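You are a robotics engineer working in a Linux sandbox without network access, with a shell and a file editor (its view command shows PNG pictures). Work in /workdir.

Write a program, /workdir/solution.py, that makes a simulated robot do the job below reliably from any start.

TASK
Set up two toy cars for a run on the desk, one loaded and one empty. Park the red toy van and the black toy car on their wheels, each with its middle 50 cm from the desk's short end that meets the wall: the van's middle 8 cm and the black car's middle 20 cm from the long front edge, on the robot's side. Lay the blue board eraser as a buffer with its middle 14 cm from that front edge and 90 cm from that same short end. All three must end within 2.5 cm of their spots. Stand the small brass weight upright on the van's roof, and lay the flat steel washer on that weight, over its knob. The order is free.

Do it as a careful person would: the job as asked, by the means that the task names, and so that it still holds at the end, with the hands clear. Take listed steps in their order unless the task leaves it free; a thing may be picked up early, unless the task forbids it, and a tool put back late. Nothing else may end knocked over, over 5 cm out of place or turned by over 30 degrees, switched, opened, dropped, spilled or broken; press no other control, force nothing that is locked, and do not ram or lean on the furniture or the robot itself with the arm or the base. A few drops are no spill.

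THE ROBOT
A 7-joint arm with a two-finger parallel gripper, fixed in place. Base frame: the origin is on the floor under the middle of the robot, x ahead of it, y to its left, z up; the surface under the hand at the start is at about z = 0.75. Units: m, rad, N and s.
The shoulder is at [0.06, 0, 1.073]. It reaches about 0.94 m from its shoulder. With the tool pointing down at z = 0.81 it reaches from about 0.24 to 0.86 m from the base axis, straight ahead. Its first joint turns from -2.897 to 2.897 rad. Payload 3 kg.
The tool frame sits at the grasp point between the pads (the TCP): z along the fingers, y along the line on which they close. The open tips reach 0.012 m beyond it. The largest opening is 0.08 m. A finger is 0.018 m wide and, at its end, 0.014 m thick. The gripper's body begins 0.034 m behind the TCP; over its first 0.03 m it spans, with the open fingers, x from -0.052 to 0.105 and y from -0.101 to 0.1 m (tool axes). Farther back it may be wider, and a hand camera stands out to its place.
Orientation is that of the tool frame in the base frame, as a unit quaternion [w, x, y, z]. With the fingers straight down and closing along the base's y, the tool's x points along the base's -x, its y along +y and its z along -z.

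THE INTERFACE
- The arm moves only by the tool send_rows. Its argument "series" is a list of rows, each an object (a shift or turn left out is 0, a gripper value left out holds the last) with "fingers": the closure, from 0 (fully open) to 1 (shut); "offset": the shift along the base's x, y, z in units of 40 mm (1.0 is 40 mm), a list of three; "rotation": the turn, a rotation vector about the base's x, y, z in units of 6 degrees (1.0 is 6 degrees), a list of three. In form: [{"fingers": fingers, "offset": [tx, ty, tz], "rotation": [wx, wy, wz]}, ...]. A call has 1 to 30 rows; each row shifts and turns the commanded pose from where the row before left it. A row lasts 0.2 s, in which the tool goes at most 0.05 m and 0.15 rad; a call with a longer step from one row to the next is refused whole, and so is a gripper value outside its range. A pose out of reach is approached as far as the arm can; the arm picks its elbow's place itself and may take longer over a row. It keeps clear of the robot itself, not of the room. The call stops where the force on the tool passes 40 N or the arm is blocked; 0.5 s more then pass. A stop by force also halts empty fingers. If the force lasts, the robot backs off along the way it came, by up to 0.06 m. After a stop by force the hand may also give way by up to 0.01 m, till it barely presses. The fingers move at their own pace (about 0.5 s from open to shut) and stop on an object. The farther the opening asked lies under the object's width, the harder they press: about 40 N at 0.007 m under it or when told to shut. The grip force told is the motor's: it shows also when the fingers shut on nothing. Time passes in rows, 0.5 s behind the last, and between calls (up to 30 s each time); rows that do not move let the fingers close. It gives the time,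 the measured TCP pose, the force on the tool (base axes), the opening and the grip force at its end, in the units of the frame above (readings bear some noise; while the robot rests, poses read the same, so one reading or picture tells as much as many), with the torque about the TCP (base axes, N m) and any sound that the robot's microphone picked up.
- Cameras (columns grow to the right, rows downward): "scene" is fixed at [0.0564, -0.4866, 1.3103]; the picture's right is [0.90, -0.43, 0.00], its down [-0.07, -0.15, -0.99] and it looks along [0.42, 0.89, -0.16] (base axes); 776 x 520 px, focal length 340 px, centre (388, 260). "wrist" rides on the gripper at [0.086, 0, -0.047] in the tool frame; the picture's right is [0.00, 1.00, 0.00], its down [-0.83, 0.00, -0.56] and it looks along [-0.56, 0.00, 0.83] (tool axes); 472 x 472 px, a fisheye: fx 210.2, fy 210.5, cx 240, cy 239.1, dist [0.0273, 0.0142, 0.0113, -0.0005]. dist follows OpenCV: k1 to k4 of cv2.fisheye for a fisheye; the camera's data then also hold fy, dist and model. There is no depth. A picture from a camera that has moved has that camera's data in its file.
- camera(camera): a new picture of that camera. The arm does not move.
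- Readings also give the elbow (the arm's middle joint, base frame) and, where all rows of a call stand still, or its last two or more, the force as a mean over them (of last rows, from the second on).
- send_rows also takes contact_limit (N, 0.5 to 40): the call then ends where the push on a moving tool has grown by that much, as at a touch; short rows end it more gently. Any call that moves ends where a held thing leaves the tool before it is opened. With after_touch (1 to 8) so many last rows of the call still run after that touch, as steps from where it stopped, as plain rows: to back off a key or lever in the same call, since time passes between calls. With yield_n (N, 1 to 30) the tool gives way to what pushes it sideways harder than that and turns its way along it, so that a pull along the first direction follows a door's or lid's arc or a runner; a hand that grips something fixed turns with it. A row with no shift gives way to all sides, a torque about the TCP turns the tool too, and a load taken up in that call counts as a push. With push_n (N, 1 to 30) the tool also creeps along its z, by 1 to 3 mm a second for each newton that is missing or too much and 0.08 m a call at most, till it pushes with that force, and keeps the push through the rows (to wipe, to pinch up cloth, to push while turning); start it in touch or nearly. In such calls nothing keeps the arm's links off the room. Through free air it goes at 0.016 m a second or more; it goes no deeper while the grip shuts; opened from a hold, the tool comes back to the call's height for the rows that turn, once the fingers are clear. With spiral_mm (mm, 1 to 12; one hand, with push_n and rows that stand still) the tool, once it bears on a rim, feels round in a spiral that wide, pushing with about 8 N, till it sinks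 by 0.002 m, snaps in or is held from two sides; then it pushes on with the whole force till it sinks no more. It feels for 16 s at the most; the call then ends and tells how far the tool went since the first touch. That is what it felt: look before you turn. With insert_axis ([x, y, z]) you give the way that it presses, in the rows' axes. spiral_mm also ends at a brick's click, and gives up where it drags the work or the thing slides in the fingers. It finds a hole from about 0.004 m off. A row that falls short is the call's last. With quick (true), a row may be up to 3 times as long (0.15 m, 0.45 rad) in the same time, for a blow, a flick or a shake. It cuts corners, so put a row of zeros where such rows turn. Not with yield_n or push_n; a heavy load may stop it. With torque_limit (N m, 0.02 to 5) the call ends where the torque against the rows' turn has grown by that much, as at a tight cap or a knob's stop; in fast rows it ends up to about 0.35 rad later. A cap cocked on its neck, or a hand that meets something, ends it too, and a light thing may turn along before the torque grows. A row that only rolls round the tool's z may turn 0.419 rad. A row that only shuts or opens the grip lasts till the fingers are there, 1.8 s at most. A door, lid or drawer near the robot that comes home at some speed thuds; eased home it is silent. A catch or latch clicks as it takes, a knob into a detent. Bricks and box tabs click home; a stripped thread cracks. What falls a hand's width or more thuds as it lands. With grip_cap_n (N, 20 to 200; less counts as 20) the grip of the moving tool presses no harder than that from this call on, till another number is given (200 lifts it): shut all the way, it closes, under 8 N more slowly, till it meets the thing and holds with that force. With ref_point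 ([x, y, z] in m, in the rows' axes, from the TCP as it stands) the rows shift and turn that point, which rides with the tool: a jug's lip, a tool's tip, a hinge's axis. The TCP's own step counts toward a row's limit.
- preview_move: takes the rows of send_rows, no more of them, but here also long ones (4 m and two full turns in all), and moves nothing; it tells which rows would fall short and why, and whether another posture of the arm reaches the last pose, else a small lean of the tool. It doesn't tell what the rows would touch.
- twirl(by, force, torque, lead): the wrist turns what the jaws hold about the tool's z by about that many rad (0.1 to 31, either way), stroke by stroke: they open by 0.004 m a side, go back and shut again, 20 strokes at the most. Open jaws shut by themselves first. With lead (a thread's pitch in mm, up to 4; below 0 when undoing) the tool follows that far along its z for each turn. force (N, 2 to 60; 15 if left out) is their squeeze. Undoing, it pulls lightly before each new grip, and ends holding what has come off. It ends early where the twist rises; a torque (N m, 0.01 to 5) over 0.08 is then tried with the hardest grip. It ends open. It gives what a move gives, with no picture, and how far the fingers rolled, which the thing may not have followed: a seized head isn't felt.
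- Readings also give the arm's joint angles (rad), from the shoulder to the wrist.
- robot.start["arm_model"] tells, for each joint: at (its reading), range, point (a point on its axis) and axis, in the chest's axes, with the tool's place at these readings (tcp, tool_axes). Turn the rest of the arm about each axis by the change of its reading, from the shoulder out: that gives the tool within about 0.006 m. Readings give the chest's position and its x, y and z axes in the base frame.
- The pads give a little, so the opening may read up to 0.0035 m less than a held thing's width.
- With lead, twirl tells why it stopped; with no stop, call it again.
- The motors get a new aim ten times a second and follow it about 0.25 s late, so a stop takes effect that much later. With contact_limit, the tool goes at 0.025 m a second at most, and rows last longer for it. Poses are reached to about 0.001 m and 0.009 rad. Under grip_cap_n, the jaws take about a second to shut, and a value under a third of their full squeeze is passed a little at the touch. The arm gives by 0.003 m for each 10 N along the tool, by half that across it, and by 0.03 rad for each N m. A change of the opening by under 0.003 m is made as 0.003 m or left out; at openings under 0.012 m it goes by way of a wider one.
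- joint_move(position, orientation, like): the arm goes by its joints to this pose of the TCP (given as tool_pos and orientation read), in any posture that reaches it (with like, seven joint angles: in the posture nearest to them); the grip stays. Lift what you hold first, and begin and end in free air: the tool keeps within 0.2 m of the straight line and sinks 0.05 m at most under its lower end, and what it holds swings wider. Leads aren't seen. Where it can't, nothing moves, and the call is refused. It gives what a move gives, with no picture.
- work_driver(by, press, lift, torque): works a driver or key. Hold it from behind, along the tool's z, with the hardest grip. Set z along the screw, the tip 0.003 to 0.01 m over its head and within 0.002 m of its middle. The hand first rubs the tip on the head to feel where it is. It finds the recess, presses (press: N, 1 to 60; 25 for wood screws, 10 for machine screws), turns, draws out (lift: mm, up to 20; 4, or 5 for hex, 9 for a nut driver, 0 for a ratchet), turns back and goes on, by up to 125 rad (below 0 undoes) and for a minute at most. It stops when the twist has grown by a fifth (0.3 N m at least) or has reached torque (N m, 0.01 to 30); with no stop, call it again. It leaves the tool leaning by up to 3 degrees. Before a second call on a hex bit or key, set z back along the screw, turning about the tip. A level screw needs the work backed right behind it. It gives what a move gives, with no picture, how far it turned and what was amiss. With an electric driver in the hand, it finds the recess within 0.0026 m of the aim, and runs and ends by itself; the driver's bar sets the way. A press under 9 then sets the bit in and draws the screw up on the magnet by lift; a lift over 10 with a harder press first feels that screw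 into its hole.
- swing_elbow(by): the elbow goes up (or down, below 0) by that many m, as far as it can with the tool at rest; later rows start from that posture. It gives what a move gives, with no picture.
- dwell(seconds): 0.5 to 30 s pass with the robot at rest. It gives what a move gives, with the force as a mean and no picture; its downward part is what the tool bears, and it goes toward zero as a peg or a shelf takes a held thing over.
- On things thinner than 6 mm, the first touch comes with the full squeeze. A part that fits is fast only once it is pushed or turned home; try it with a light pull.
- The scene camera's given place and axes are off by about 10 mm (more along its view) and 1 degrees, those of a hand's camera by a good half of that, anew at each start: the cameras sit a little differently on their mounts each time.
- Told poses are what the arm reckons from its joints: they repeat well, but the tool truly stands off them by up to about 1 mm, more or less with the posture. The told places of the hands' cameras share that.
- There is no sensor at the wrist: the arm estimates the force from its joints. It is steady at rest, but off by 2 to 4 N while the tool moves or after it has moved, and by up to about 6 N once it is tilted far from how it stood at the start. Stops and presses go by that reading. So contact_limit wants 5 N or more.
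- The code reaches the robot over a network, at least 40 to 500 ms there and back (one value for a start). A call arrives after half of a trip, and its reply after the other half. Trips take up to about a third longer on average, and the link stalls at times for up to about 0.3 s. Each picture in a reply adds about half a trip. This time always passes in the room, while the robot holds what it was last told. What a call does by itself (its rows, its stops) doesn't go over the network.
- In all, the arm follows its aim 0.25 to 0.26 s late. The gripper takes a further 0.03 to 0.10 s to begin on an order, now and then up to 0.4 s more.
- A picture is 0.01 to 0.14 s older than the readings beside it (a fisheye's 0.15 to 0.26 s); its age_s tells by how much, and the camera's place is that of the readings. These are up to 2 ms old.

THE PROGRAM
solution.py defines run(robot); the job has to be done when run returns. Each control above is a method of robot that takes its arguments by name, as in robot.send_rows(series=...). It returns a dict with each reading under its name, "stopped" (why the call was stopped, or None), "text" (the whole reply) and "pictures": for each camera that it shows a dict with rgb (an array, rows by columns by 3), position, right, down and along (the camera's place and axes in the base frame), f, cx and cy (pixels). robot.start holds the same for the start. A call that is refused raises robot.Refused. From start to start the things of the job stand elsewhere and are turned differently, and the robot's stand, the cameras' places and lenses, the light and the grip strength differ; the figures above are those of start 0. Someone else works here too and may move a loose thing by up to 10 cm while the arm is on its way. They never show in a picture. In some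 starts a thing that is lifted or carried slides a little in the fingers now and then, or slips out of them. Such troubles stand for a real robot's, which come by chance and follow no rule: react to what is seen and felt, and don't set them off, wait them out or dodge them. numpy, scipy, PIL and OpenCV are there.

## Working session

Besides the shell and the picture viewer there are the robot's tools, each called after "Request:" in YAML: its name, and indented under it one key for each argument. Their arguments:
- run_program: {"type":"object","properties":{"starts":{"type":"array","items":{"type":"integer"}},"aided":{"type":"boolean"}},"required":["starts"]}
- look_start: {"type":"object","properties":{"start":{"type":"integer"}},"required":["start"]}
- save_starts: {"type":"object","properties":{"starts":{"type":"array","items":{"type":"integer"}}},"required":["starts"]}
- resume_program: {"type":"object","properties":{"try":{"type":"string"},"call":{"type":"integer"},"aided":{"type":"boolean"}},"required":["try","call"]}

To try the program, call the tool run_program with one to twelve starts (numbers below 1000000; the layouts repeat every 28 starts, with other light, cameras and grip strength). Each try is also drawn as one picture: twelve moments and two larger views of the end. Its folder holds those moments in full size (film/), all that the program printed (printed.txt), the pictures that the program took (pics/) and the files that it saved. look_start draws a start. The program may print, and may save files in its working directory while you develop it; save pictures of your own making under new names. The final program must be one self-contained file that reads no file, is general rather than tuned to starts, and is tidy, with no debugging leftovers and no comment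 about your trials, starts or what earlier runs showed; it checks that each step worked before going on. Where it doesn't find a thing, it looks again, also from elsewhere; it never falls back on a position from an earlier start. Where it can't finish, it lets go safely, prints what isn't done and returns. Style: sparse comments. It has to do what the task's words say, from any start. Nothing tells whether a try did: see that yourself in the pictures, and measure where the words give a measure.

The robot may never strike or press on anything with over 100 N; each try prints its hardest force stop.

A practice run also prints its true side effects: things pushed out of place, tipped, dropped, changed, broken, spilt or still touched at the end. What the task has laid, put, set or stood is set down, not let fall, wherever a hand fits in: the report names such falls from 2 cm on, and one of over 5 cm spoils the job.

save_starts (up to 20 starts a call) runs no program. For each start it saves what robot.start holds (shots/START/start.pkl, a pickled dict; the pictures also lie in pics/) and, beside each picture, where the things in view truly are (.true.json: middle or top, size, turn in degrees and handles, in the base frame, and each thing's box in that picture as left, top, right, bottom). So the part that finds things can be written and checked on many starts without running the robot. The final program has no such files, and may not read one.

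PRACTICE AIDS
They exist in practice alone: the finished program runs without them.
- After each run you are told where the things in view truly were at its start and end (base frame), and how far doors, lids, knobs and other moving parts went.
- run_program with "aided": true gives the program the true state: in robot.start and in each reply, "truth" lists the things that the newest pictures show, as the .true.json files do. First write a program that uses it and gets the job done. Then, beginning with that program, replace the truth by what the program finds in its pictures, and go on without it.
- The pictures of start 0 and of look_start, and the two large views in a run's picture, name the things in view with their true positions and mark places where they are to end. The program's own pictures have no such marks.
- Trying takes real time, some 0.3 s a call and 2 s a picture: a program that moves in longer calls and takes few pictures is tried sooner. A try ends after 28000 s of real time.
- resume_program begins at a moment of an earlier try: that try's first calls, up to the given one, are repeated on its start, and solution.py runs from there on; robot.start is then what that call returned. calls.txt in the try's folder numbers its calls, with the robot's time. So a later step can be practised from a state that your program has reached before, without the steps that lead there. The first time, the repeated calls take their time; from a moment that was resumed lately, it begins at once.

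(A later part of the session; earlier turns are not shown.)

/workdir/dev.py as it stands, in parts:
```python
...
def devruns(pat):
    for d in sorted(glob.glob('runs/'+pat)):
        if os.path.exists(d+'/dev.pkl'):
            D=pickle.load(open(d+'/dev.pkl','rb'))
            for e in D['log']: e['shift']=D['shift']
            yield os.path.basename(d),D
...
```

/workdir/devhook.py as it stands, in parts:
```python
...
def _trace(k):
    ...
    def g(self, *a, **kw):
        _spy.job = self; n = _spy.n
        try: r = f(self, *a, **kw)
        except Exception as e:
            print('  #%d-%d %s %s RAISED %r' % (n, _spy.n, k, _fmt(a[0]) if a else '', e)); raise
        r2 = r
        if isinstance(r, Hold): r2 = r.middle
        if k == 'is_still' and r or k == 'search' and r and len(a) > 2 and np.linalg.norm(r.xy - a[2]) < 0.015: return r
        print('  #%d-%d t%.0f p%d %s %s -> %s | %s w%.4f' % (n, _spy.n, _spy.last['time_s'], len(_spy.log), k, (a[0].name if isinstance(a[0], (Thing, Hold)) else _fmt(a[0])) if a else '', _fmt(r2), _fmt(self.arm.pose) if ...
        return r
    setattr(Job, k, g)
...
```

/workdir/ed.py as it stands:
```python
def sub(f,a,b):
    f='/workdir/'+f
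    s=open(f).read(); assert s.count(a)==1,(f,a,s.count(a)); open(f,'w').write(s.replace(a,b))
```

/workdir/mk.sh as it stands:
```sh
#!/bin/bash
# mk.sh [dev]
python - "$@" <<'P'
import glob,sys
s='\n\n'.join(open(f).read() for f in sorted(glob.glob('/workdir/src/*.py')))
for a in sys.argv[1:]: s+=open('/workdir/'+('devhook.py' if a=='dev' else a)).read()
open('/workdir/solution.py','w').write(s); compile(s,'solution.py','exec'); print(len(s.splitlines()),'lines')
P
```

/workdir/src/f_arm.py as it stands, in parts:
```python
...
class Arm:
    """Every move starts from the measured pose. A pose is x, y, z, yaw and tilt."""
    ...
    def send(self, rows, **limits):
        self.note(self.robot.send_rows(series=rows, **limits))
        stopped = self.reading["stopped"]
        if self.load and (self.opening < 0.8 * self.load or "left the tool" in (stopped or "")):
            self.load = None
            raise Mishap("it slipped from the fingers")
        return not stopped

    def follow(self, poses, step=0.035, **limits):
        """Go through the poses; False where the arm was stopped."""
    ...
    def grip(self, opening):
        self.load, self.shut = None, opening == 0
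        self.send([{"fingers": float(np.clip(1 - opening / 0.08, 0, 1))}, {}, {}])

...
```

Request:
run_program:
  starts: [18,20,21,23,26,27]
  aided: true

```text
start 18: the program ran to its end; ended at 545 s after 247 calls; force stops 0; side effects: none; picture: runs/015_start18/film.png
truly, at the start (base frame, m): red toy van middle [0.474, 0.095, 0.764], turned 45.0 degrees; oak desk middle [0.681, 0.349, 0.375], turned 45.0 degrees; black toy car middle [0.721, 0.318, 0.762], turned -17.0 degrees; board eraser middle [0.473, 0.269, 0.764], turned 45.0 degrees; twenty gram weight middle [0.297, 0.393, 0.758], turned -64.0 degrees; washer middle [0.368, 0.206, 0.751], turned 128.0 degrees; microphone mute key middle [0.469, 0.476, 0.925], slid to -0.0 (shut 0.0, open 0.002); microphone head middle [0.469, 0.476, 0.87], turned to -0.0 degrees (shut 0.0, open 35.0); blue toy car middle [0.578, 0.384, 0.762], turned -56.0 degrees; desk microphone middle [0.469, 0.476, 0.8], turned 45.0 degrees; portable drive middle [0.636, 0.3, 0.761], turned 124.0 degrees; white bottle cap middle [0.583, 0.513, 0.76], turned 45.0 degrees
truly, at the end (base frame, m): red toy van middle [0.177, 0.431, 0.764], turned -45.0 degrees; oak desk middle [0.681, 0.349, 0.375], turned 45.0 degrees; black toy car middle [0.263, 0.516, 0.762], turned -45.0 degrees; board eraser middle [0.503, 0.19, 0.764], turned 45.0 degrees; twenty gram weight middle [0.168, 0.439, 0.782], turned -65.0 degrees; washer middle [0.167, 0.438, 0.785], turned 23.0 degrees; microphone mute key middle [0.469, 0.476, 0.925], slid to -0.0 (shut 0.0, open 0.002); microphone head middle [0.469, 0.476, 0.87], turned to -0.0 degrees (shut 0.0, open 35.0); kit leaflet middle [0.372, 0.598, 0.751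], its own corners [[0.383, 0.508, 0.75], [0.461, 0.578, 0.751], [0.362, 0.688, 0.75], [0.284, 0.618, 0.75]], 100% lying open; desk microphone middle [0.469, 0.476, 0.8], turned 45.0 degrees; phone home key middle [0.362, 0.716, 0.761], slid to -0.0 (shut 0.0, open 0.002); open bead bag middle [0.229, 0.818, 0.759]; top right desk drawer middle [0.402, 0.408, 0.614], slid to 0.0 (shut 0.0, open 0.4); pen middle [0.418, 0.746, 0.765], turned 48.0 degrees
truly, parts that move: microphone mute key slides from 0 (shut) to 2 (open) mm: -0 at the start, -0 to -0 on the way, -0 at the end; microphone head turns from 0 (shut) to 35 (open) degrees: -0 at the start, -0 to -0 on the way, -0 at the end; phone home key slides from 0 (shut) to 2 (open) mm: -0 at the start, -0 to -0 on the way, -0 at the end; top left desk drawer slides from 0 (shut) to 400 (open) mm: 0 at the start, 0 to 0 on the way, 0 at the end; monitor screen turns from 0 (shut) to 15 (open) degrees: -0 at the start, -0 to -0 on the way, -0 at the end; top right desk drawer slides from 0 (shut) to 400 (open) mm: 0 at the start, 0 to 0 on the way, 0 at the end; red van front left wheel turns from 0 (shut) to 360 (open) degrees: -0.9 at the start, -4.3 to -0.9 on the way, -3.6 at the end; red van rear left wheel turns from 0 (shut) to 360 (open) degrees: -0.9 at the start, -7.1 to -0.9 on the way, -6.6 at the end
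Done. t545 calls 247 pics 48 cpu 51

start 20: the program ran to its end; ended at 551 s after 268 calls; force stops 0; side effects: none; picture: runs/015_start20/film.png
truly, at the start (base frame, m): red toy van middle [0.561, 0.212, 0.764], turned 45.0 degrees; oak desk middle [0.752, 0.42, 0.375], turned 45.0 degrees; black toy car middle [0.792, 0.389, 0.762], turned -17.0 degrees; board eraser middle [0.379, 0.468, 0.764], turned 45.0 degrees; twenty gram weight middle [0.376, 0.362, 0.758], turned -49.0 degrees; washer middle [0.664, 0.16, 0.751], turned 144.0 degrees; microphone mute key middle [0.54, 0.546, 0.925], slid to -0.0 (shut 0.0, open 0.002); microphone head middle [0.54, 0.546, 0.87], turned to -0.0 degrees (shut 0.0, open 35.0); desk microphone middle [0.54, 0.546, 0.8], turned 45.0 degrees; blue toy car middle [0.649, 0.455, 0.762], turned -56.0 degrees; portable drive middle [0.707, 0.371, 0.761], turned 124.0 degrees; top right desk drawer middle [0.472, 0.479, 0.614], slid to 0.0 (shut 0.0, open 0.4)
truly, at the end (base frame, m): red toy van middle [0.248, 0.503, 0.764], turned -46.0 degrees; oak desk middle [0.752, 0.42, 0.375], turned 45.0 degrees; black toy car middle [0.334, 0.587, 0.762], turned -45.0 degrees; board eraser middle [0.573, 0.261, 0.764], turned 45.0 degrees; twenty gram weight middle [0.24, 0.51, 0.782], turned -47.0 degrees; washer middle [0.238, 0.51, 0.785], turned 144.0 degrees; black car front right wheel middle [0.343, 0.563, 0.756], turned to 0.0 degrees (shut 0.0, open 360.0); microphone head middle [0.54, 0.546, 0.87], turned to -0.0 degrees (shut 0.0, open 35.0); kit leaflet middle [0.443, 0.669, 0.751], its own corners [[0.453, 0.579, 0.75], [0.531, 0.649, 0.751], [0.432, 0.759, 0.75], [0.354, 0.689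, 0.75]], 100% lying open; desk microphone middle [0.54, 0.546, 0.8], turned 45.0 degrees; phone home key middle [0.433, 0.786, 0.761], slid to -0.0 (shut 0.0, open 0.002); open bead bag middle [0.3, 0.889, 0.759]; top right desk drawer middle [0.472, 0.479, 0.614], slid to 0.0 (shut 0.0, open 0.4); pen middle [0.489, 0.817, 0.765], turned 48.0 degrees
truly, parts that move: microphone mute key slides from 0 (shut) to 2 (open) mm: -0 at the start, -0 to -0 on the way, -0 at the end; microphone head turns from 0 (shut) to 35 (open) degrees: -0 at the start, -0 to -0 on the way, -0 at the end; top right desk drawer slides from 0 (shut) to 400 (open) mm: 0 at the start, 0 to 0 on the way, 0 at the end; phone home key slides from 0 (shut) to 2 (open) mm: -0 at the start, -0 to -0 on the way, -0 at the end; top left desk drawer slides from 0 (shut) to 400 (open) mm: 0 at the start, 0 to 0 on the way, 0 at the end; monitor screen turns from 0 (shut) to 15 (open) degrees: -0 at the start, -0 to -0 on the way, -0 at the end; red van front left wheel turns from 0 (shut) to 360 (open) degrees: 0 at the start, -0.3 to 0.4 on the way, 0.3 at the end; red van rear left wheel turns from 0 (shut) to 360 (open) degrees: 0 at the start, -2 to 0 on the way, -1.4 at the end
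brass weight: the brass weight has moved / Done. t551 calls 268 pics 54 cpu 57

start 21: the program ran to its end; ended at 528 s after 210 calls; force stops 0; side effects: none; picture: runs/015_start21/film.png
truly, at the start (base frame, m): red toy van middle [0.533, 0.119, 0.764], turned 45.0 degrees; oak desk middle [0.752, 0.349, 0.375], turned 45.0 degrees; black toy car middle [0.792, 0.318, 0.762], turned -17.0 degrees; board eraser middle [0.479, 0.316, 0.764], turned 45.0 degrees; twenty gram weight middle [0.561, 0.092, 0.758], turned 78.0 degrees; washer middle [0.491, 0.22, 0.751], turned 137.0 degrees; soft measuring tape middle [0.811, -0.097, 0.757], its own corners [[0.785, -0.118, 0.751], [1.014, -0.302, 0.75], [1.026, -0.292, 0.75], [0.785, -0.118, 0.767]], 57% lying open
truly, at the end (base frame, m): red toy van middle [0.248, 0.431, 0.764], turned -46.0 degrees; oak desk middle [0.752, 0.349, 0.375], turned 45.0 degrees; black toy car middle [0.335, 0.515, 0.762], turned -46.0 degrees; board eraser middle [0.572, 0.19, 0.764], turned 45.0 degrees; twenty gram weight middle [0.24, 0.439, 0.782], turned 62.0 degrees; washer middle [0.239, 0.44, 0.785], turned -179.0 degrees; black car front right wheel middle [0.344, 0.491, 0.756], turned to 5.3 degrees (shut 0.0, open 360.0); microphone head middle [0.54, 0.476, 0.87], turned to -0.0 degrees (shut 0.0, open 35.0); kit leaflet middle [0.443, 0.598, 0.751], its own corners [[0.453, 0.508, 0.75], [0.531, 0.578, 0.751], [0.432, 0.688, 0.75], [0.354, 0.618, 0.75]], 100% lying open; desk microphone middle [0.54, 0.476, 0.8], turned 45.0 degrees; phone home key middle [0.433, 0.716, 0.761], slid to -0.0 (shut 0.0, open 0.002); open bead bag middle [0.3, 0.818, 0.759]; top right desk drawer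 middle [0.472, 0.408, 0.614], slid to 0.0 (shut 0.0, open 0.4); pen middle [0.489, 0.746, 0.765], turned 48.0 degrees
truly, parts that move: microphone head turns from 0 (shut) to 35 (open) degrees: -0 at the start, -0 to -0 on the way, -0 at the end; top left desk drawer slides from 0 (shut) to 400 (open) mm: 0 at the start, 0 to 0 on the way, 0 at the end; phone home key slides from 0 (shut) to 2 (open) mm: -0 at the start, -0 to -0 on the way, -0 at the end; monitor screen turns from 0 (shut) to 15 (open) degrees: -0 at the start, -0 to -0 on the way, -0 at the end; top right desk drawer slides from 0 (shut) to 400 (open) mm: 0 at the start, 0 to 0 on the way, 0 at the end; red van front left wheel turns from 0 (shut) to 360 (open) degrees: 0 at the start, 0 to 5.1 on the way, 2.5 at the end; red van rear left wheel turns from 0 (shut) to 360 (open) degrees: 0 at the start, 0 to 2.4 on the way, 2.4 at the end; microphone mute key slides from 0 (shut) to 2 (open) mm: -0 at the start, -0 to -0 on the way, -0 at the end
Done. t528 calls 210 pics 43 cpu 50

start 23: the program ran to its end; ended at 769 s after 379 calls; force stops 2, the hardest at 107 N; side effects: none; picture: runs/015_start23/film.png
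truly, at the start (base frame, m): red toy van middle [0.578, 0.172, 0.764], turned 45.0 degrees; oak desk middle [0.752, 0.349, 0.375], turned 45.0 degrees; black toy car middle [0.792, 0.318, 0.762], turned -17.0 degrees; board eraser middle [0.448, 0.317, 0.764], turned 45.0 degrees; twenty gram weight middle [0.566, 0.292, 0.758], turned 119.0 degrees; washer middle [0.544, 0.058, 0.751], turned 118.0 degrees; portable drive middle [0.707, 0.3, 0.761], turned 124.0 degrees; blue toy car middle [0.649, 0.384, 0.762], turned -56.0 degrees; microphone mute key middle [0.54, 0.476, 0.925], slid to -0.0 (shut 0.0, open 0.002); microphone head middle [0.54, 0.476, 0.87], turned to -0.0 degrees (shut 0.0, open 35.0); soft measuring tape middle [0.811, -0.097, 0.757], its own corners [[0.785, -0.118, 0.751], [1.014, -0.302, 0.75], [1.026, -0.292, 0.75], [0.785, -0.118, 0.767]], 57% lying open; desk microphone middle [0.54, 0.476, 0.8], turned 45.0 degrees
truly, at the end (base frame, m): red toy van middle [0.249, 0.432, 0.764], turned -46.0 degrees; oak desk middle [0.752, 0.349, 0.375], turned 45.0 degrees; black toy car middle [0.334, 0.515, 0.762], turned -45.0 degrees; board eraser middle [0.572, 0.189, 0.764], turned 45.0 degrees; twenty gram weight middle [0.241, 0.442, 0.782], turned 118.0 degrees; washer middle [0.24, 0.442, 0.785], turned 120.0 degrees; black car front right wheel middle [0.343, 0.492, 0.756], turned to -0.7 degrees (shut 0.0, open 360.0); microphone mute key middle [0.54, 0.476, 0.925], slid to -0.0 (shut 0.0, open 0.002); microphone head middle [0.54, 0.476, 0.87], turned to -0.0 degrees (shut 0.0, open 35.0); kit leaflet middle [0.443, 0.598, 0.751], its own corners [[0.453, 0.508, 0.75], [0.531, 0.578, 0.751], [0.432, 0.688, 0.75], [0.354,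 0.618, 0.75]], 100% lying open; desk microphone middle [0.54, 0.476, 0.8], turned 45.0 degrees; phone home key middle [0.433, 0.716, 0.761], slid to -0.0 (shut 0.0, open 0.002); open bead bag middle [0.3, 0.818, 0.759]; top right desk drawer middle [0.472, 0.408, 0.614], slid to 0.0 (shut 0.0, open 0.4); pen middle [0.489, 0.746, 0.765], turned 48.0 degrees; top left desk drawer middle [0.166, 0.715, 0.614], slid to 0.0 (shut 0.0, open 0.4)
truly, parts that move: microphone mute key slides from 0 (shut) to 2 (open) mm: -0 at the start, -0 to -0 on the way, -0 at the end; microphone head turns from 0 (shut) to 35 (open) degrees: -0 at the start, -0 to -0 on the way, -0 at the end; phone home key slides from 0 (shut) to 2 (open) mm: -0 at the start, -0 to -0 on the way, -0 at the end; top left desk drawer slides from 0 (shut) to 400 (open) mm: 0 at the start, 0 to 0 on the way, 0 at the end; top right desk drawer slides from 0 (shut) to 400 (open) mm: 0 at the start, 0 to 0 on the way, 0 at the end; red van rear left wheel turns from 0 (shut) to 360 (open) degrees: 0 at the start, -0.1 to 3.3 on the way, 3.3 at the end; red van front left wheel turns from 0 (shut) to 360 (open) degrees: 0 at the start, 0 to 6.1 on the way, 3.4 at the end; monitor power key slides from 0 (shut) to 2 (open) mm: -0 at the start, -0 to -0 on the way, -0 at the end
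red van: the arm was stopped / eraser: the eraser has moved / eraser: the arm was stopped / Done. t769 calls 379 pics 74 cpu 67

start 26: the program ran to its end; ended at 443 s after 217 calls; force stops 0; side effects: none; picture: runs/015_start26/film.png
truly, at the start (base frame, m): red toy van middle [0.552, 0.177, 0.764], turned 45.0 degrees; oak desk middle [0.681, 0.349, 0.375], turned 45.0 degrees; black toy car middle [0.721, 0.318, 0.762], turned -17.0 degrees; board eraser middle [0.442, 0.272, 0.764], turned 45.0 degrees; twenty gram weight middle [0.345, 0.42, 0.758], turned -140.0 degrees; washer middle [0.58, 0.057, 0.751], turned -160.0 degrees; microphone mute key middle [0.469, 0.476, 0.925], slid to -0.0 (shut 0.0, open 0.002); microphone head middle [0.469, 0.476, 0.87], turned to -0.0 degrees (shut 0.0, open 35.0); kit leaflet middle [0.372, 0.598, 0.751], its own corners [[0.382, 0.508, 0.75], [0.46, 0.578, 0.751], [0.361, 0.688, 0.75], [0.283, 0.618, 0.75]], 100% lying open; phone home key middle [0.362, 0.716, 0.761], slid to -0.0 (shut 0.0, open 0.002); desk microphone middle [0.469, 0.476, 0.8], turned 45.0 degrees; open bead bag middle [0.229, 0.818, 0.759]
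truly, at the end (base frame, m): red toy van middle [0.18, 0.429, 0.764], turned -45.0 degrees; oak desk middle [0.681, 0.349, 0.375], turned 45.0 degrees; black toy car middle [0.263, 0.517, 0.762], turned -45.0 degrees; board eraser middle [0.503, 0.19, 0.764], turned 45.0 degrees; twenty gram weight middle [0.169, 0.436, 0.782], turned -140.0 degrees; washer middle [0.168, 0.436, 0.785], turned -161.0 degrees; black car front right wheel middle [0.272, 0.493, 0.756], turned to -1.5 degrees (shut 0.0, open 360.0); microphone mute key middle [0.469, 0.476, 0.925], slid to -0.0 (shut 0.0, open 0.002); microphone head middle [0.469, 0.476, 0.87], turned to -0.0 degrees (shut 0.0, open 35.0); kit leaflet middle [0.372, 0.598, 0.751], its own corners [[0.382, 0.508, 0.75], [0.46, 0.578, 0.751], [0.361, 0.688, 0.75], [0.283, 0.618, 0.75]], 100% lying open; desk microphone middle [0.469, 0.476, 0.8], turned 45.0 degrees; phone home key middle [0.362, 0.716, 0.761], slid to -0.0 (shut 0.0, open 0.002); open bead bag middle [0.229, 0.818, 0.759]; top right desk drawer middle [0.401, 0.408, 0.614], slid to 0.0 (shut 0.0, open 0.4); pen middle [0.418, 0.746, 0.765], turned 48.0 degrees
truly, parts that move: microphone mute key slides from 0 (shut) to 2 (open) mm: -0 at the start, -0 to -0 on the way, -0 at the end; microphone head turns from 0 (shut) to 35 (open) degrees: -0 at the start, -0 to -0 on the way, -0 at the end; phone home key slides from 0 (shut) to 2 (open) mm: -0 at the start, -0 to -0 on the way, -0 at the end; top left desk drawer slides from 0 (shut) to 400 (open) mm: 0 at the start, 0 to 0 on the way, 0 at the end; top right desk drawer slides from 0 (shut) to 400 (open) mm: 0 at the start, 0 to 0 on the way, 0 at the end; red van rear left wheel turns from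 0 (shut) to 360 (open) degrees: 0 at the start, -1.2 to 28.7 on the way, 28.7 at the end; red van front left wheel turns from 0 (shut) to 360 (open) degrees: 0 at the start, -1 to 29.2 on the way, 29.2 at the end; monitor power key slides from 0 (shut) to 2 (open) mm: -0 at the start, -0 to -0 on the way, -0 at the end
Done. t443 calls 217 pics 43 cpu 49

start 27: the program ran to its end; ended at 543 s after 209 calls; force stops 0; side effects: none; picture: runs/015_start27/film.png
truly, at the start (base frame, m): red toy van middle [0.531, 0.087, 0.764], turned 45.0 degrees; oak desk middle [0.717, 0.313, 0.375], turned 45.0 degrees; black toy car middle [0.757, 0.283, 0.762], turned -17.0 degrees; board eraser middle [0.371, 0.39, 0.764], turned 45.0 degrees; twenty gram weight middle [0.466, 0.279, 0.758], turned -139.0 degrees; washer middle [0.522, 0.256, 0.751], turned 81.0 degrees; microphone mute key middle [0.504, 0.44, 0.925], slid to -0.0 (shut 0.0, open 0.002); portable drive middle [0.671, 0.265, 0.761], turned 124.0 degrees; microphone head middle [0.504, 0.44, 0.87], turned to -0.0 degrees (shut 0.0, open 35.0); blue toy car middle [0.614, 0.349, 0.762], turned -56.0 degrees; desk microphone middle [0.504, 0.44, 0.8], turned 45.0 degrees; white bottle cap middle [0.619, 0.477, 0.76], turned 45.0 degrees; top right desk drawer middle [0.437, 0.373, 0.614], slid to 0.0 (shut 0.0, open 0.4)
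truly, at the end (base frame, m): red toy van middle [0.214, 0.397, 0.764], turned -46.0 degrees; oak desk middle [0.717, 0.313, 0.375], turned 45.0 degrees; black toy car middle [0.3, 0.483, 0.762], turned -45.0 degrees; board eraser middle [0.538, 0.155, 0.764], turned 44.0 degrees; twenty gram weight middle [0.205, 0.407, 0.782], turned -140.0 degrees; washer middle [0.205, 0.407, 0.785], turned 97.0 degrees; microphone mute key middle [0.504, 0.44, 0.925], slid to -0.0 (shut 0.0, open 0.002); microphone head middle [0.504, 0.44, 0.87], turned to -0.0 degrees (shut 0.0, open 35.0); kit leaflet middle [0.407, 0.563, 0.751], its own corners [[0.418, 0.473, 0.75], [0.496, 0.543, 0.751], [0.397, 0.653, 0.75], [0.319, 0.583, 0.75]], 100% lying open; desk microphone middle [0.504, 0.44, 0.8], turned 45.0 degrees; phone home key middle [0.398, 0.68, 0.761], slid to -0.0 (shut 0.0, open 0.002); open bead bag middle [0.265, 0.782, 0.759]; top right desk drawer middle [0.437, 0.373, 0.614], slid to 0.0 (shut 0.0, open 0.4); pen middle [0.453, 0.711, 0.765], turned 48.0 degrees; top left desk drawer middle [0.13, 0.68, 0.614], slid to 0.0 (shut 0.0, open 0.4)
truly, parts that move: microphone mute key slides from 0 (shut) to 2 (open) mm: -0 at the start, -0 to -0 on the way, -0 at the end; microphone head turns from 0 (shut) to 35 (open) degrees: -0 at the start, -0 to -0 on the way, -0 at the end; top right desk drawer slides from 0 (shut) to 400 (open) mm: 0 at the start, 0 to 0 on the way, 0 at the end; phone home key slides from 0 (shut) to 2 (open) mm: -0 at the start, -0 to -0 on the way, -0 at the end; top left desk drawer slides from 0 (shut) to 400 (open) mm: 0 at the start, 0 to 0 on the way, 0 at the end; monitor screen turns from 0 (shut) to 15 (open) degrees: -0 at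 the start, -0 to -0 on the way, -0 at the end; red van front left wheel turns from 0 (shut) to 360 (open) degrees: 0 at the start, -0.2 to 0.2 on the way, -0.1 at the end; red van rear left wheel turns from 0 (shut) to 360 (open) degrees: 0 at the start, -1 to 0 on the way, -1 at the end
Done. t542 calls 209 pics 43 cpu 51
```

```bash
cd /workdir && cut -c1-250 runs/015_start23/out.txt | head -75
```

```text
  #43-43 t68 p13 search red van -> red van(0.5771 0.1721 0.7620 y45 l0 s0.53)[err [-0.9  0.1 -2. ] y-0 tl0] |  w0.0800
  #43-43 t68 p13 search eraser -> eraser(0.4502 0.3167 0.7640 y45 l0 s0.60)[err [ 2.2 -0.3  0. ] y-0 tl0] |  w0.0800
  #43-43 t68 p13 search black car -> black car(0.7910 0.3172 0.7600 y-23 l0 s0.47)[err [-1.  -0.8 -2. ] y-6 tl0] |  w0.0800
  #43-43 t68 p13 search brass weight -> brass weight(0.5675 0.2923 0.7583 y-45 l0 s0.68)[err [1.5 0.3 0.3] y-0 tl0] |  w0.0800
  #43-43 t68 p13 search washer -> washer(0.5443 0.0576 0.7512 y-45 l0 s0.73)[err [ 0.3 -0.4  0.2] y-0 tl6] |  w0.0800
  #0-43 t68 p13 learn_desk  -> None |  w0.0800
  #49-49 t106 p15 sight red van -> red van(0.5780 0.1721 0.7620 y45 l0 s0.61)[err [-0.   0.1 -2. ] y-0 tl0] |  w0.0800
  #51-51 t110 p16 sight eraser -> eraser(0.4484 0.3181 0.7640 y45 l0 s0.76)[err [0.4 1.1 0. ] y-0 tl0] |  w0.0800
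  #51-58 t123 p17 pick eraser -> [ 0.0007 -0.      0.0032] | [ 0.4484  0.319   0.7672 44.6669  0.0871] w0.0325
      route (0.72 0.14 h12 y45) (0.72 0.15 h12 y45) (0.72 0.15 h12 y45) (0.72 0.17 h12 y45) (0.72 0.17 h12 y45) (0.72 0.18 h12 y45) (0.72 0.19 h12 y45) maxlift 12 n0
      stop#59 stopped in row 2: the force on the tool passed its limit at 107 N (the readings are from a [0.4481, 0.3186, 0.7688] [0.4, 2.3, -0.6] 0.0321
  #58-59 carry eraser RAISED Mishap('the arm was stopped')
  #58-59 put_aside eraser RAISED Mishap('the arm was stopped')
red van: the arm was stopped
  #66-66 t134 p18 sight eraser -> eraser(0.4474 0.3184 0.7640 y45 l0 s0.76)[err [0.4 0.4 0. ] y-0 tl0] |  w0.0800
  #72-72 t143 p20 sight red van -> red van(0.5780 0.1725 0.7620 y45 l0 s0.62)[err [ 0.   0.5 -2. ] y-0 tl0] |  w0.0800
  #74-74 t148 p21 sight eraser -> eraser(0.4476 0.3186 0.7640 y45 l0 s0.75)[err [0.6 0.6 0. ] y-0 tl0] |  w0.0800
  #74-81 t161 p22 pick eraser -> [ 0.0001 -0.      0.0029] | [ 0.4475  0.3188  0.7669 44.7734  0.1745] w0.0325
      route (0.72 0.14 h12 y45) (0.72 0.14 h12 y45) (0.72 0.15 h12 y45) (0.72 0.17 h12 y45) (0.72 0.17 h12 y45) (0.72 0.18 h12 y45) (0.72 0.19 h12 y45) maxlift 12 n0
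  #81-83 t166 p22 carry eraser -> None | [ 0.4821  0.353   0.7781 44.7721  0.4237] w0.0325
  #84-88 t176 p22 release eraser -> None | [ 0.482   0.353   0.8098 45.2837  0.0616] w0.0800
  #81-88 t176 p22 put_aside eraser -> None |  w0.0800
  #92-92 t183 p23 sight eraser -> eraser(0.4814 0.3534 0.7640 y45 l0 s0.71)[err [0.4 1.4 0. ] y0 tl0] |  w0.0800
  #98-98 t194 p25 sight red van -> red van(0.5781 0.1725 0.7620 y45 l0 s0.61)[err [ 0.1  0.5 -2. ] y0 tl0] |  w0.0800
  #98-105 t206 p26 pick red van -> [ 0.0001 -0.      0.0037] | [ 0.5779  0.1729  0.7657 45.3888  0.2286] w0.0285
      route (0.92 0.13 h12 y45) (0.89 0.11 h12 y-45) (0.81 0.09 h12 y-45) (0.73 0.08 h12 y-45) (0.65 0.09 h12 y-45) (0.57 0.09 h12 y-45) (0.50 0.08 h12 y-45) maxlift 12 n0
  #105-109 t225 p26 carry red van -> None | [  0.2498   0.4323   0.7781 -45.0283  -0.0439] w0.0285
  #111-115 t237 p26 release red van -> None | [  0.2486   0.4322   0.8045 -45.0282   0.1058] w0.0800
  #118-118 t240 p27 sight red van -> red van(0.2487 0.4333 0.7620 y-46 l0 s0.53)[err [ 0.7  0.3 -2. ] y0 tl0] |  w0.0800
  #122-122 t249 p28 search black car -> None |  w0.0800
  #122-129 t262 p30 find black car -> None |  w0.0800
  #133-133 t269 p31 search eraser -> eraser(0.4928 0.3647 0.7640 y45 l0 s0.58)[err [11.8 12.7  0. ] y-0 tl0] |  w0.0800
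  #133-133 t269 p31 sight eraser -> eraser(0.4814 0.3532 0.7640 y45 l0 s0.71)[err [0.4 1.2 0. ] y0 tl0] |  w0.0800
  #138-138 t278 p32 is_still eraser -> False |  w0.0800
  #133-138 pick eraser(0.4814 0.3532 0.7640 y45 l0 s0.71)[err [ 62.4 -32.8   0. ] y3 tl0] RAISED Mishap('the eraser has moved')
eraser: the eraser has moved
  #144-144 t286 p33 search black car -> None |  w0.0800
  #144-151 t300 p35 find black car -> None |  w0.0800
  #155-155 t306 p36 search eraser -> eraser(0.4476 0.4014 0.7640 y67 l0 s0.39)[err [28.6 15.4  0. ] y25 tl0] |  w0.0800
  #159-159 t316 p37 search eraser -> eraser(0.4207 0.3859 0.7640 y45 l0 s0.68)[err [ 1.7 -0.1  0. ] y3 tl0] |  w0.0800
  #164-164 t325 p38 sight eraser -> eraser(0.4200 0.3864 0.7640 y42 l0 s0.73)[err [1.  0.4 0. ] y0 tl0] |  w0.0800
  #164-171 t337 p39 pick eraser -> [-0.0001  0.      0.0025] | [ 0.4208  0.3854  0.7665 42.5604 -0.2551] w0.0325
      route (0.65 0.17 h12 y43) (0.69 0.14 h12 y43) (0.73 0.12 h12 y43) (0.77 0.12 h12 y43) (0.82 0.12 h12 y43) (0.86 0.13 h12 y43) (0.90 0.14 h12 y45) maxlift 12 n0
      stop#173 stopped in row 19: the force on the tool passed its limit at 83 N (the readings are from a [0.4586, 0.2808, 0.7851] [-0.6, 3.4, 14.9] 0.0355
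  #171-173 carry eraser RAISED Mishap('the arm was stopped')
eraser: the arm was stopped
  #180-180 t353 p40 sight eraser -> eraser(0.4507 0.2895 0.7640 y42 l0 s0.80)[err [-0.3  0.5  0. ] y0 tl0] |  w0.0800
  #184-184 t358 p41 search black car -> None |  w0.0800
  #184-191 t373 p43 find black car -> None |  w0.0800
  #194-194 t378 p44 sight eraser -> eraser(0.4509 0.2898 0.7640 y42 l0 s0.77)[err [-0.1  0.8  0. ] y0 tl0] |  w0.0800
  #194-201 t391 p45 pick eraser -> [-0.0006 -0.      0.0029] | [ 0.4499  0.2899  0.7669 42.3054 -0.0827] w0.0325
      route (0.74 0.12 h12 y42) (0.76 0.12 h12 y42) (0.79 0.12 h12 y42) (0.82 0.12 h12 y42) (0.85 0.12 h12 y42) (0.88 0.14 h12 y42) (0.90 0.14 h12 y45) maxlift 12 n0
  #201-203 t398 p45 carry eraser -> None | [ 0.5717  0.1897  0.7785 45.0285  0.1936] w0.0325
  #204-208 t408 p45 release eraser -> None | [ 0.5724  0.1901  0.8097 44.5608 -0.0243] w0.0800
  #211-211 t412 p46 sight eraser -> eraser(0.5726 0.1900 0.7640 y45 l0 s0.80)[err [0.6 1.  0. ] y-0 tl0] |  w0.0800
  #217-217 t424 p48 sight black car -> black car(0.7911 0.3183 0.7600 y-17 l0 s0.71)[err [-0.9  0.3 -2. ] y0 tl0] |  w0.0800
  #220-220 t432 p49 sight brass weight -> brass weight(0.5664 0.2922 0.7583 y0 l0 s0.66)[err [0.4 0.2 0.3] y-0 tl0] |  w0.0800
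  #220-228 t444 p50 pick brass weight -> [0.0011 0.     0.0049] | [ 0.5673  0.2928  0.7633 44.5174 -0.1494] w0.0143
      route (0.82 0.21 h12 y45) (0.82 0.20 h12 y45) (0.80 0.18 h12 y45) (0.80 0.16 h12 y45) (0.80 0.14 h12 y45) (0.80 0.13 h12 y45) (0.80 0.11 h12 y45) maxlift 12 n0
  #228-230 t450 p50 carry brass weight -> None | [ 0.4812  0.2417  0.7752 45.0285 -0.1936] w0.0143
  #231-235 t460 p50 release brass weight -> None | [ 0.4813  0.241   0.7951 45.0283  0.0258] w0.0800
  #228-235 t460 p50 put_aside brass weight -> None |  w0.0800
  #238-238 t463 p51 sight brass weight -> brass weight(0.4803 0.2410 0.7583 y0 l0 s0.65)[err [ 0.3 -0.   0.3] y-0 tl0] |  w0.0800
  #244-244 t476 p53 sight black car -> black car(0.7915 0.3182 0.7600 y-17 l0 s0.68)[err [-0.5  0.2 -2. ] y-0 tl0] |  w0.0800
  #244-251 t488 p54 pick black car -> [-0.0226  0.     -0.0003] | [  0.8119   0.3122   0.7675 163.1718  20.1504] w0.0295
      route (0.98 0.40 h12 y163) (1.06 0.34 h12 y133) (1.01 0.23 h12 y133) (0.89 0.24 h12 y133) (0.77 0.17 h12 y133) (0.64 0.18 h12 y133) (0.52 0.20 h12 y135) maxlift 12 n0
  #251-256 t513 p54 carry black car -> None | [  0.3504   0.5024   0.7798 135.0242  19.9928] w0.0295
  #258-262 t525 p54 release black car -> None | [  0.348    0.5013   0.8025 135.5264  20.2757] w0.0794
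  #265-265 t529 p55 sight black car -> black car(0.3333 0.5157 0.7600 y-45 l0 s0.68)[err [-0.7  0.7 -2. ] y-0 tl0] |  w0.0794
  #271-271 t541 p57 sight brass weight -> brass weight(0.4801 0.2410 0.7583 y0 l0 s0.65)[err [0.1 0.  0.3] y-0 tl0] |  w0.0794
  #271-279 t554 p58 pick brass weight -> [-0.     0.     0.006] | [ 0.4802  0.2409  0.7644 44.9233  0.2811] w0.0143
      route (0.80 0.11 h12 y45) (0.75 0.13 h12 y45) (0.69 0.13 h12 y45) (0.62 0.13 h12 y45) (0.57 0.13 h12 y45) (0.50 0.13 h18 y45) (0.49 0.08 h29 y44) maxlift 29 n9
  #279-282 t567 p58 carry brass weight -> None | [ 0.2418  0.4423  0.7941 44.4116  0.1927] w0.0143
  #284-288 t577 p58 release brass weight -> None | [ 0.241   0.4409  0.8196 43.9009  0.1919] w0.0800
  #291-291 t580 p59 sight brass weight -> brass weight(0.2407 0.4424 0.7823 y0 l0 s0.82)[err [-0.3  0.4  0.3] y-0 tl5] |  w0.0800
```

View /workdir/runs/015_start23/film.png

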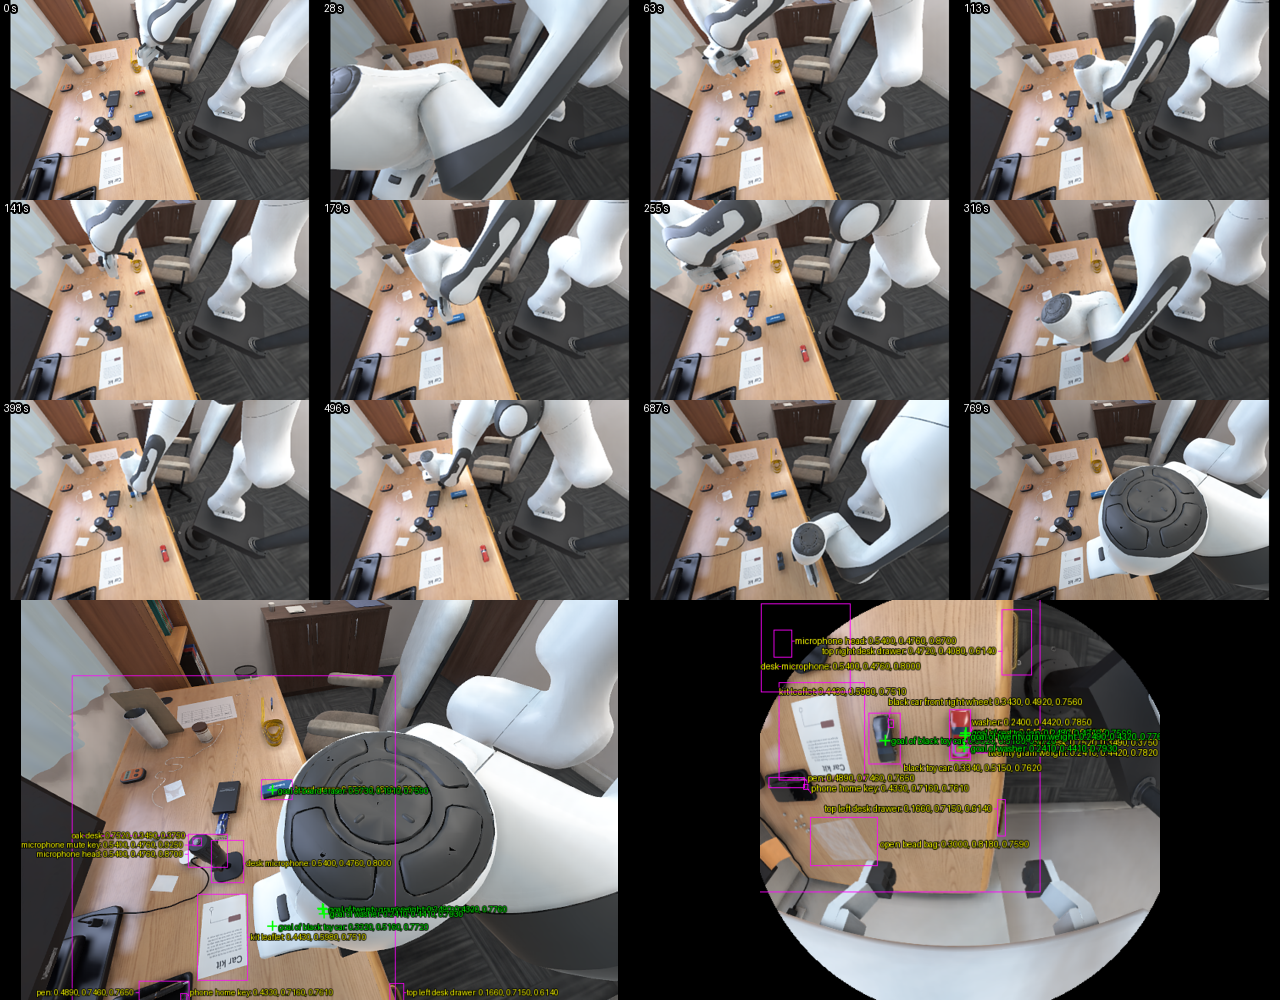

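```bash
cd /workdir && sed -n '55,62p;169,176p' runs/015_start23/calls.txt | cut -c1-400; ls runs/015_start23; grep -l "force on the tool" runs/*/out.txt runs/*/printed.txt; grep -h "eraser.*slipped\|carry eraser" runs/*/out.txt | cut -c1-150 | tail -30
```

```text
55 116.7 s send_rows
56 118.2 s send_rows
57 120.6 s send_rows
58 122.6 s send_rows
59 124.3 s send_rows
60 125.6 s send_rows
61 127.1 s send_rows
62 129.3 s send_rows
169 332.8 s send_rows
170 335.2 s send_rows
171 336.7 s send_rows
172 338.3 s send_rows
173 342.8 s send_rows
174 343.7 s send_rows
175 346.1 s send_rows
176 347.9 s send_rows
calls.txt
dev.pkl
film
film.png
out.txt
pics
printed.txt
solution.py
runs/008_start1/out.txt
runs/008_start2/out.txt
runs/008_start6/out.txt
runs/008_start8/out.txt
runs/009_start10/out.txt
runs/009_start12/out.txt
runs/009_start13/out.txt
runs/009_start14/out.txt
runs/009_start16/out.txt
runs/009_start23/out.txt
runs/009_start3/out.txt
runs/009_start5/out.txt
runs/010_start0/out.txt
runs/010_start1/out.txt
runs/010_start2/out.txt
runs/010_start3/out.txt
runs/011_start0/out.txt
runs/011_start1/out.txt
runs/011_start2/out.txt
runs/011_start3/out.txt
runs/015_start23/out.txt
runs/004_start0/printed.txt
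runs/005_start0/printed.txt
  #335-337 t536 p71 carry eraser -> [ 0.6087  0.1556  0.7671 44.8131 -0.3124] | [ 0.6087  0.1559  0.7801 45.0275 -0.2298] w0.0314
  #183-186 t404 p30 carry eraser -> [ 0.6091  0.2237  0.7669 44.6972 -0.0625] | [ 0.608   0.2232  0.7784 44.7731 -0.2991] w0.0348
  #155-157 t340 p29 carry eraser -> [ 0.5743  0.189   0.7668 44.5778  0.3617] | [ 0.5736  0.1885  0.7788 44.5607  0.3617] w0.0328
  #243-245 t516 p39 carry eraser -> [ 0.5733  0.1175  0.7669 44.8867  0.0362] | [ 0.5732  0.1175  0.7797 45.0285  0.1936] w0.0323
  #225-228 t480 p52 carry eraser -> None | [ 0.5717  0.1886  0.78   45.0282  0.0181] w0.0325
  #111-113 t203 p28 carry eraser -> None | [ 0.6077  0.1547  0.7782 45.1781  0.0263] w0.0314
  #119-121 t245 p27 carry eraser -> None | [ 0.5731  0.1895  0.7787 44.9218  0.5734] w0.0336
  #93-96 t213 p22 carry eraser -> None | [ 0.5711  0.1891  0.7789 44.7727 -0.1059] w0.0328
  #137-140 t259 p32 carry eraser -> None | [ 0.5391  0.1557  0.779  45.0285 -0.2994] w0.0314
  #122-124 t255 p28 carry eraser -> None | [ 0.6087  0.2244  0.7794 44.9223  0.3615] w0.0333
  #91-93 t210 p22 carry eraser -> None | [ 0.5401  0.1546  0.7788 45.0281 -0.2117] w0.0347
  #87-90 t233 p22 carry eraser -> None | [ 0.5835  0.1973  0.7788 45.0289 -0.5549] w0.0327
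  #64-66 t150 p17 carry eraser -> None | [ 0.3978  0.3672  0.7788 44.9223 -0.3615] w0.0331
  #181-184 t411 p38 carry eraser -> None | [ 0.5718  0.1171  0.7783 44.9223 -0.1059] w0.0328
  #83-86 t180 p20 carry eraser -> None | [ 0.5365  0.2253  0.7788 44.7728  0.1495] w0.0334
  #60-63 t123 p17 carry eraser -> None | [  0.5816   0.3935   0.7788 134.3104  -0.2558] w0.0332
  #119-122 t252 p27 carry eraser -> None | [ 0.6086  0.2222  0.7787 44.4116  0.1299] w0.0332
  #89-91 t201 p22 carry eraser -> None | [ 0.5031  0.1902  0.7787 44.7731 -0.1309] w0.0319
  #58-60 t123 p17 carry eraser -> None | [ 0.4247  0.5089  0.7791 44.5608 -0.1495] w0.0319
  #119-122 t252 p27 carry eraser -> None | [ 0.5731  0.2602  0.7795 45.134  -0.1058] w0.0316
  #88-90 t222 p22 carry eraser -> None | [ 0.574   0.1899  0.7785 44.6668  0.2555] w0.0333
  #58-59 carry eraser RAISED Mishap('the arm was stopped')
  #81-83 t166 p22 carry eraser -> None | [ 0.4821  0.353   0.7781 44.7721  0.4237] w0.0325
  #171-173 carry eraser RAISED Mishap('the arm was stopped')
  #201-203 t398 p45 carry eraser -> None | [ 0.5717  0.1897  0.7785 45.0285  0.1936] w0.0325
  #92-94 t188 p22 carry eraser -> None | [ 0.5012  0.1905  0.779  44.6671  0.2991] w0.0325
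  #92-95 t240 p22 carry eraser -> None | [ 0.5382  0.1544  0.7791 44.6668 -0.0435] w0.0324
```

```bash
cd /workdir && grep -h "force on the tool" runs/00[89]*/out.txt runs/01[01]*/out.txt | cut -c1-200 | grep -v "as much as" | head; cat > exp_s.py <<'E'


def run(robot):
    arm = Arm(robot)
    def show(tag):
        r = robot.camera(camera="wrist")
        print(tag, [(t['centre'], t['tilt'], t['yaw'], t['foot_top_z']) for t in r['truth'] if t['name'] == 'board eraser'], arm.place, arm.opening, arm.reading['finger_force'])
    show('before')
    arm.follow([arm.pose + [0, 0, 0.012, 0, 0]], 0.006)
    print(arm.reading['text'][:900])
    show('after')
E
./mk.sh exp_s.py
```

```text
   STOP stopped in row 2: the force on the tool passed its limit at 73 N (the readings are from after the stop); the commanded pose is now the measured one [0.5185, 0.2859, 0.7897] [0.6, 0.6, 0.7] 0.0
1280 lines
```

Request:
resume_program:
  try: "015_start23"
  call: 58
  aided: true

```text
start 23: the program ran to its end; ended at 125 s after 3 calls; force stops 0; side effects: board eraser is still touched; picture: runs/016_start23/film.png
truly, at the start (base frame, m): red toy van middle [0.578, 0.172, 0.764], turned 45.0 degrees; oak desk middle [0.752, 0.349, 0.375], turned 45.0 degrees; black toy car middle [0.792, 0.318, 0.762], turned -17.0 degrees; board eraser middle [0.448, 0.317, 0.764], turned 45.0 degrees; twenty gram weight middle [0.566, 0.292, 0.758], turned 119.0 degrees; washer middle [0.544, 0.058, 0.751], turned 118.0 degrees; portable drive middle [0.707, 0.3, 0.761], turned 124.0 degrees; blue toy car middle [0.649, 0.384, 0.762], turned -56.0 degrees; microphone mute key middle [0.54, 0.476, 0.925], slid to -0.0 (shut 0.0, open 0.002); microphone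 head middle [0.54, 0.476, 0.87], turned to -0.0 degrees (shut 0.0, open 35.0); soft measuring tape middle [0.811, -0.097, 0.757], its own corners [[0.785, -0.118, 0.751], [1.014, -0.302, 0.75], [1.026, -0.292, 0.75], [0.785, -0.118, 0.767]], 57% lying open; desk microphone middle [0.54, 0.476, 0.8], turned 45.0 degrees
truly, at the end (base frame, m): red toy van middle [0.578, 0.172, 0.764], turned 45.0 degrees; oak desk middle [0.752, 0.349, 0.375], turned 45.0 degrees; black toy car middle [0.792, 0.318, 0.762], turned -17.0 degrees; board eraser middle [0.448, 0.318, 0.775], turned 45.0 degrees; twenty gram weight middle [0.566, 0.292, 0.758], turned 119.0 degrees; desk microphone middle [0.54, 0.476, 0.8], turned 45.0 degrees; red van front left wheel middle [0.587, 0.195, 0.756], turned to 0.0 degrees (shut 0.0, open 360.0); top right desk drawer middle [0.472, 0.408, 0.614], slid to 0.0 (shut 0.0, open 0.4); red van rear left wheel middle [0.555, 0.163, 0.756], turned to 0.0 degrees (shut 0.0, open 360.0); blue car rear right wheel middle [0.628, 0.397, 0.756], turned to 2.1 degrees (shut 0.0, open 360.0); microphone head middle [0.54, 0.476, 0.87], turned to -0.0 degrees (shut 0.0, open 35.0); blue toy car middle [0.649, 0.384, 0.762], turned -56.0 degrees; microphone mute key middle [0.54, 0.476, 0.925], slid to -0.0 (shut 0.0, open 0.002); portable drive middle [0.707, 0.3, 0.761], turned 124.0 degrees; kit leaflet middle [0.443, 0.598, 0.751], its own corners [[0.453, 0.508, 0.75], [0.531, 0.578, 0.751], [0.432, 0.688, 0.75], [0.354, 0.618, 0.75]], 100% lying open; white bottle cap middle [0.654, 0.513, 0.76], turned 45.0 degrees
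truly, parts that move: microphone mute key slides from 0 (shut) to 2 (open) mm: -0 at the start, -0 to -0 on the way, -0 at the end; microphone head turns from 0 (shut) to 35 (open) degrees: -0 at the start, -0 to -0 on the way, -0 at the end; phone home key slides from 0 (shut) to 2 (open) mm: -0 at the start, -0 to -0 on the way, -0 at the end; top left desk drawer slides from 0 (shut) to 400 (open) mm: 0 at the start, 0 to 0 on the way, 0 at the end; monitor screen turns from 0 (shut) to 15 (open) degrees: -0 at the start, -0 to -0 on the way, -0 at the end; top right desk drawer slides from 0 (shut) to 400 (open) mm: 0 at the start, 0 to 0 on the way, 0 at the end; monitor power key slides from 0 (shut) to 2 (open) mm: -0 at the start, -0 to -0 on the way, -0 at the end; middle right desk drawer slides from 0 (shut) to 400 (open) mm: 0 at the start, 0 to 0 on the way, 0 at the end
before [([0.447, 0.318, 0.764], 0, 45.0, [0.75, 0.778])] [0.4485 0.319  0.7672] 0.0325 37.0
time_s: 124.5
tool_pos: [0.449, 0.3191, 0.7797]
orientation: [-0.002, -0.38, 0.925, 0.002]
wrist_force: [-0.8, 2.7, -2.1]
ft_torque: [-0.04, -0.2, -0.14]
gripper_width: 0.0323
finger_force: 35.8
joint angles: [0.749, 0.449, -0.052, 2.358, 0.084, 0.339, -0.157]
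elbow: [0.2179, 0.1409, 1.3219]
joints allow a turn about the tool's z of: [2.967, -4.363]
chest position: [-0.0001, -0.0, 1.0731]
chest axes: [[1.0, 0.0, 0.0], [0.0, 1.0, 0.0], [0.0, 0.0, 1.0]]
after [([0.448, 0.318, 0.775], 1, 45.0, [0.761, 0.79])] [0.449  0.3191 0.7797] 0.0323 35.8
```

```bash
cd /workdir && f=$(grep -l "limit at 73" runs/*/out.txt); echo $f; grep -B4 -A4 "limit at 73" $f | cut -c1-220; grep -h "left the tool" runs/01*/out.txt | cut -c1-40,100-200 | tail -20
cat > t_d.py <<'E'
from dev import *
for r,D in devruns('015_start23'):
    for p in (17,18,39,40):
        e=D['log'][p-1]; T=e['all']['board eraser']; print(p,e['call'],T['centre'],T['yaw'],T['tilt'])
E
python t_d.py
```

```text
runs/008_start2/out.txt
over twenty gram weight [0.243, 0.437, 0.79] -131.0 0 [0.782, 0.798] rel [-0.3 -0.3 -5.3] w 0.0144 33.1 t 132.2
   STOP stopped in row 15: the force on the tool changed by as much as was asked; the commanded pose now lies on the row's line, as far along as the tool got [0.2431, 0.4374, 0.7876] [0.3, 0.6, 2.5] 0.0144 []
up twenty gram weight [0.242, 0.437, 0.782] -131.0 6 [0.772, 0.791] rel [ -0.9  -0.3 -49.6] w 0.0354 0.0 t 140.7
look washer [0.518, 0.285, 0.751] 110.0 0 [0.75, 0.752] rel [  0.1  -0.3 -58.6] w 0.08 0.0 t 147.9
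   STOP stopped in row 2: the force on the tool passed its limit at 73 N (the readings are from after the stop); the commanded pose is now the measured one [0.5185, 0.2859, 0.7897] [0.6, 0.6, 0.7] 0.0361 []
   STOP stopped in row 5: the force on the tool changed by as much as was asked; the commanded pose now lies on the row's line, as far along as the tool got [0.5185, 0.2858, 0.7892] [0.7, 0.2, 1.0] 0.0361 []
grip washer [0.518, 0.285, 0.751] 110.0 0 [0.75, 0.752] rel [ -0.3  -0.6 -38.8] w 0.0 24.6 t 154.1
carry washer [0.518, 0.285, 0.751] 110.0 0 [0.75, 0.752] rel [ 276.5 -151.2  -89.4] w 0.0 24.9 t 160.6
over washer [0.518, 0.285, 0.751] 110.0 0 [0.75, 0.752] rel [ 276.8 -151.2  -83.4] w 0.0 24.9 t 161.7
      stop#99 stopped in row 14: the heled on [0.6386, 0.1838, 0.7819] [1.0, -1.4, 0.2] 0.0
      stop#177 stopped in row 12: the hered on [0.6628, 0.0597, 0.7736] [0.9, -0.2, 1.3] 0.0
      stop#195 stopped in row 14: the hered on [0.42, 0.2635, 0.7735] [1.2, 0.1, 1.5] 0.0
      stop#88 stopped in row 23: the heled on [0.513, 0.1815, 0.7803] [1.6, 2.0, 0.1] 0.0
      stop#153 stopped in row 15: the hered on [0.3722, 0.4777, 0.7796] [0.7, -0.3, -0.7] 0.0
      stop#206 stopped in row 19: the hered on [0.6806, 0.1333, 0.7765] [0.1, -0.5, -1.0] 0.0
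      stop#138 stopped in row 10: the hered on [0.6775, 0.2071, 0.78] [0.0, 2.6, -0.9] 0.0
      stop#207 stopped in row 19: the hered on [0.8108, 0.1436, 0.7785] [0.2, -0.3, 0.3] 0.0
17 54 [0.448, 0.317, 0.764] 45.0 0
18 66 [0.447, 0.318, 0.764] 45.0 0
39 167 [0.419, 0.386, 0.764] 42.0 0
40 180 [0.451, 0.289, 0.764] 42.0 0
```

```bash
cd /workdir && python - <<'E'
from ed import sub
sub('src/f_arm.py','''self.send([{"fingers": float(np.clip(1 - opening / 0.08, 0, 1))}, {}, {}])''','''self.send([{"fingers": float(np.clip(1 - opening / 0.08, 0, 1))}, {}, {}], grip_cap_n=20)''')
sub('devhook.py',"""self.arm.opening))
        return r""","""self.arm.opening), '%.0fN' % self.arm.reading['finger_force'] if k in ('pick', 'carry') else '')
        return r""")
E
./mk.sh dev
```

```text
1354 lines
```

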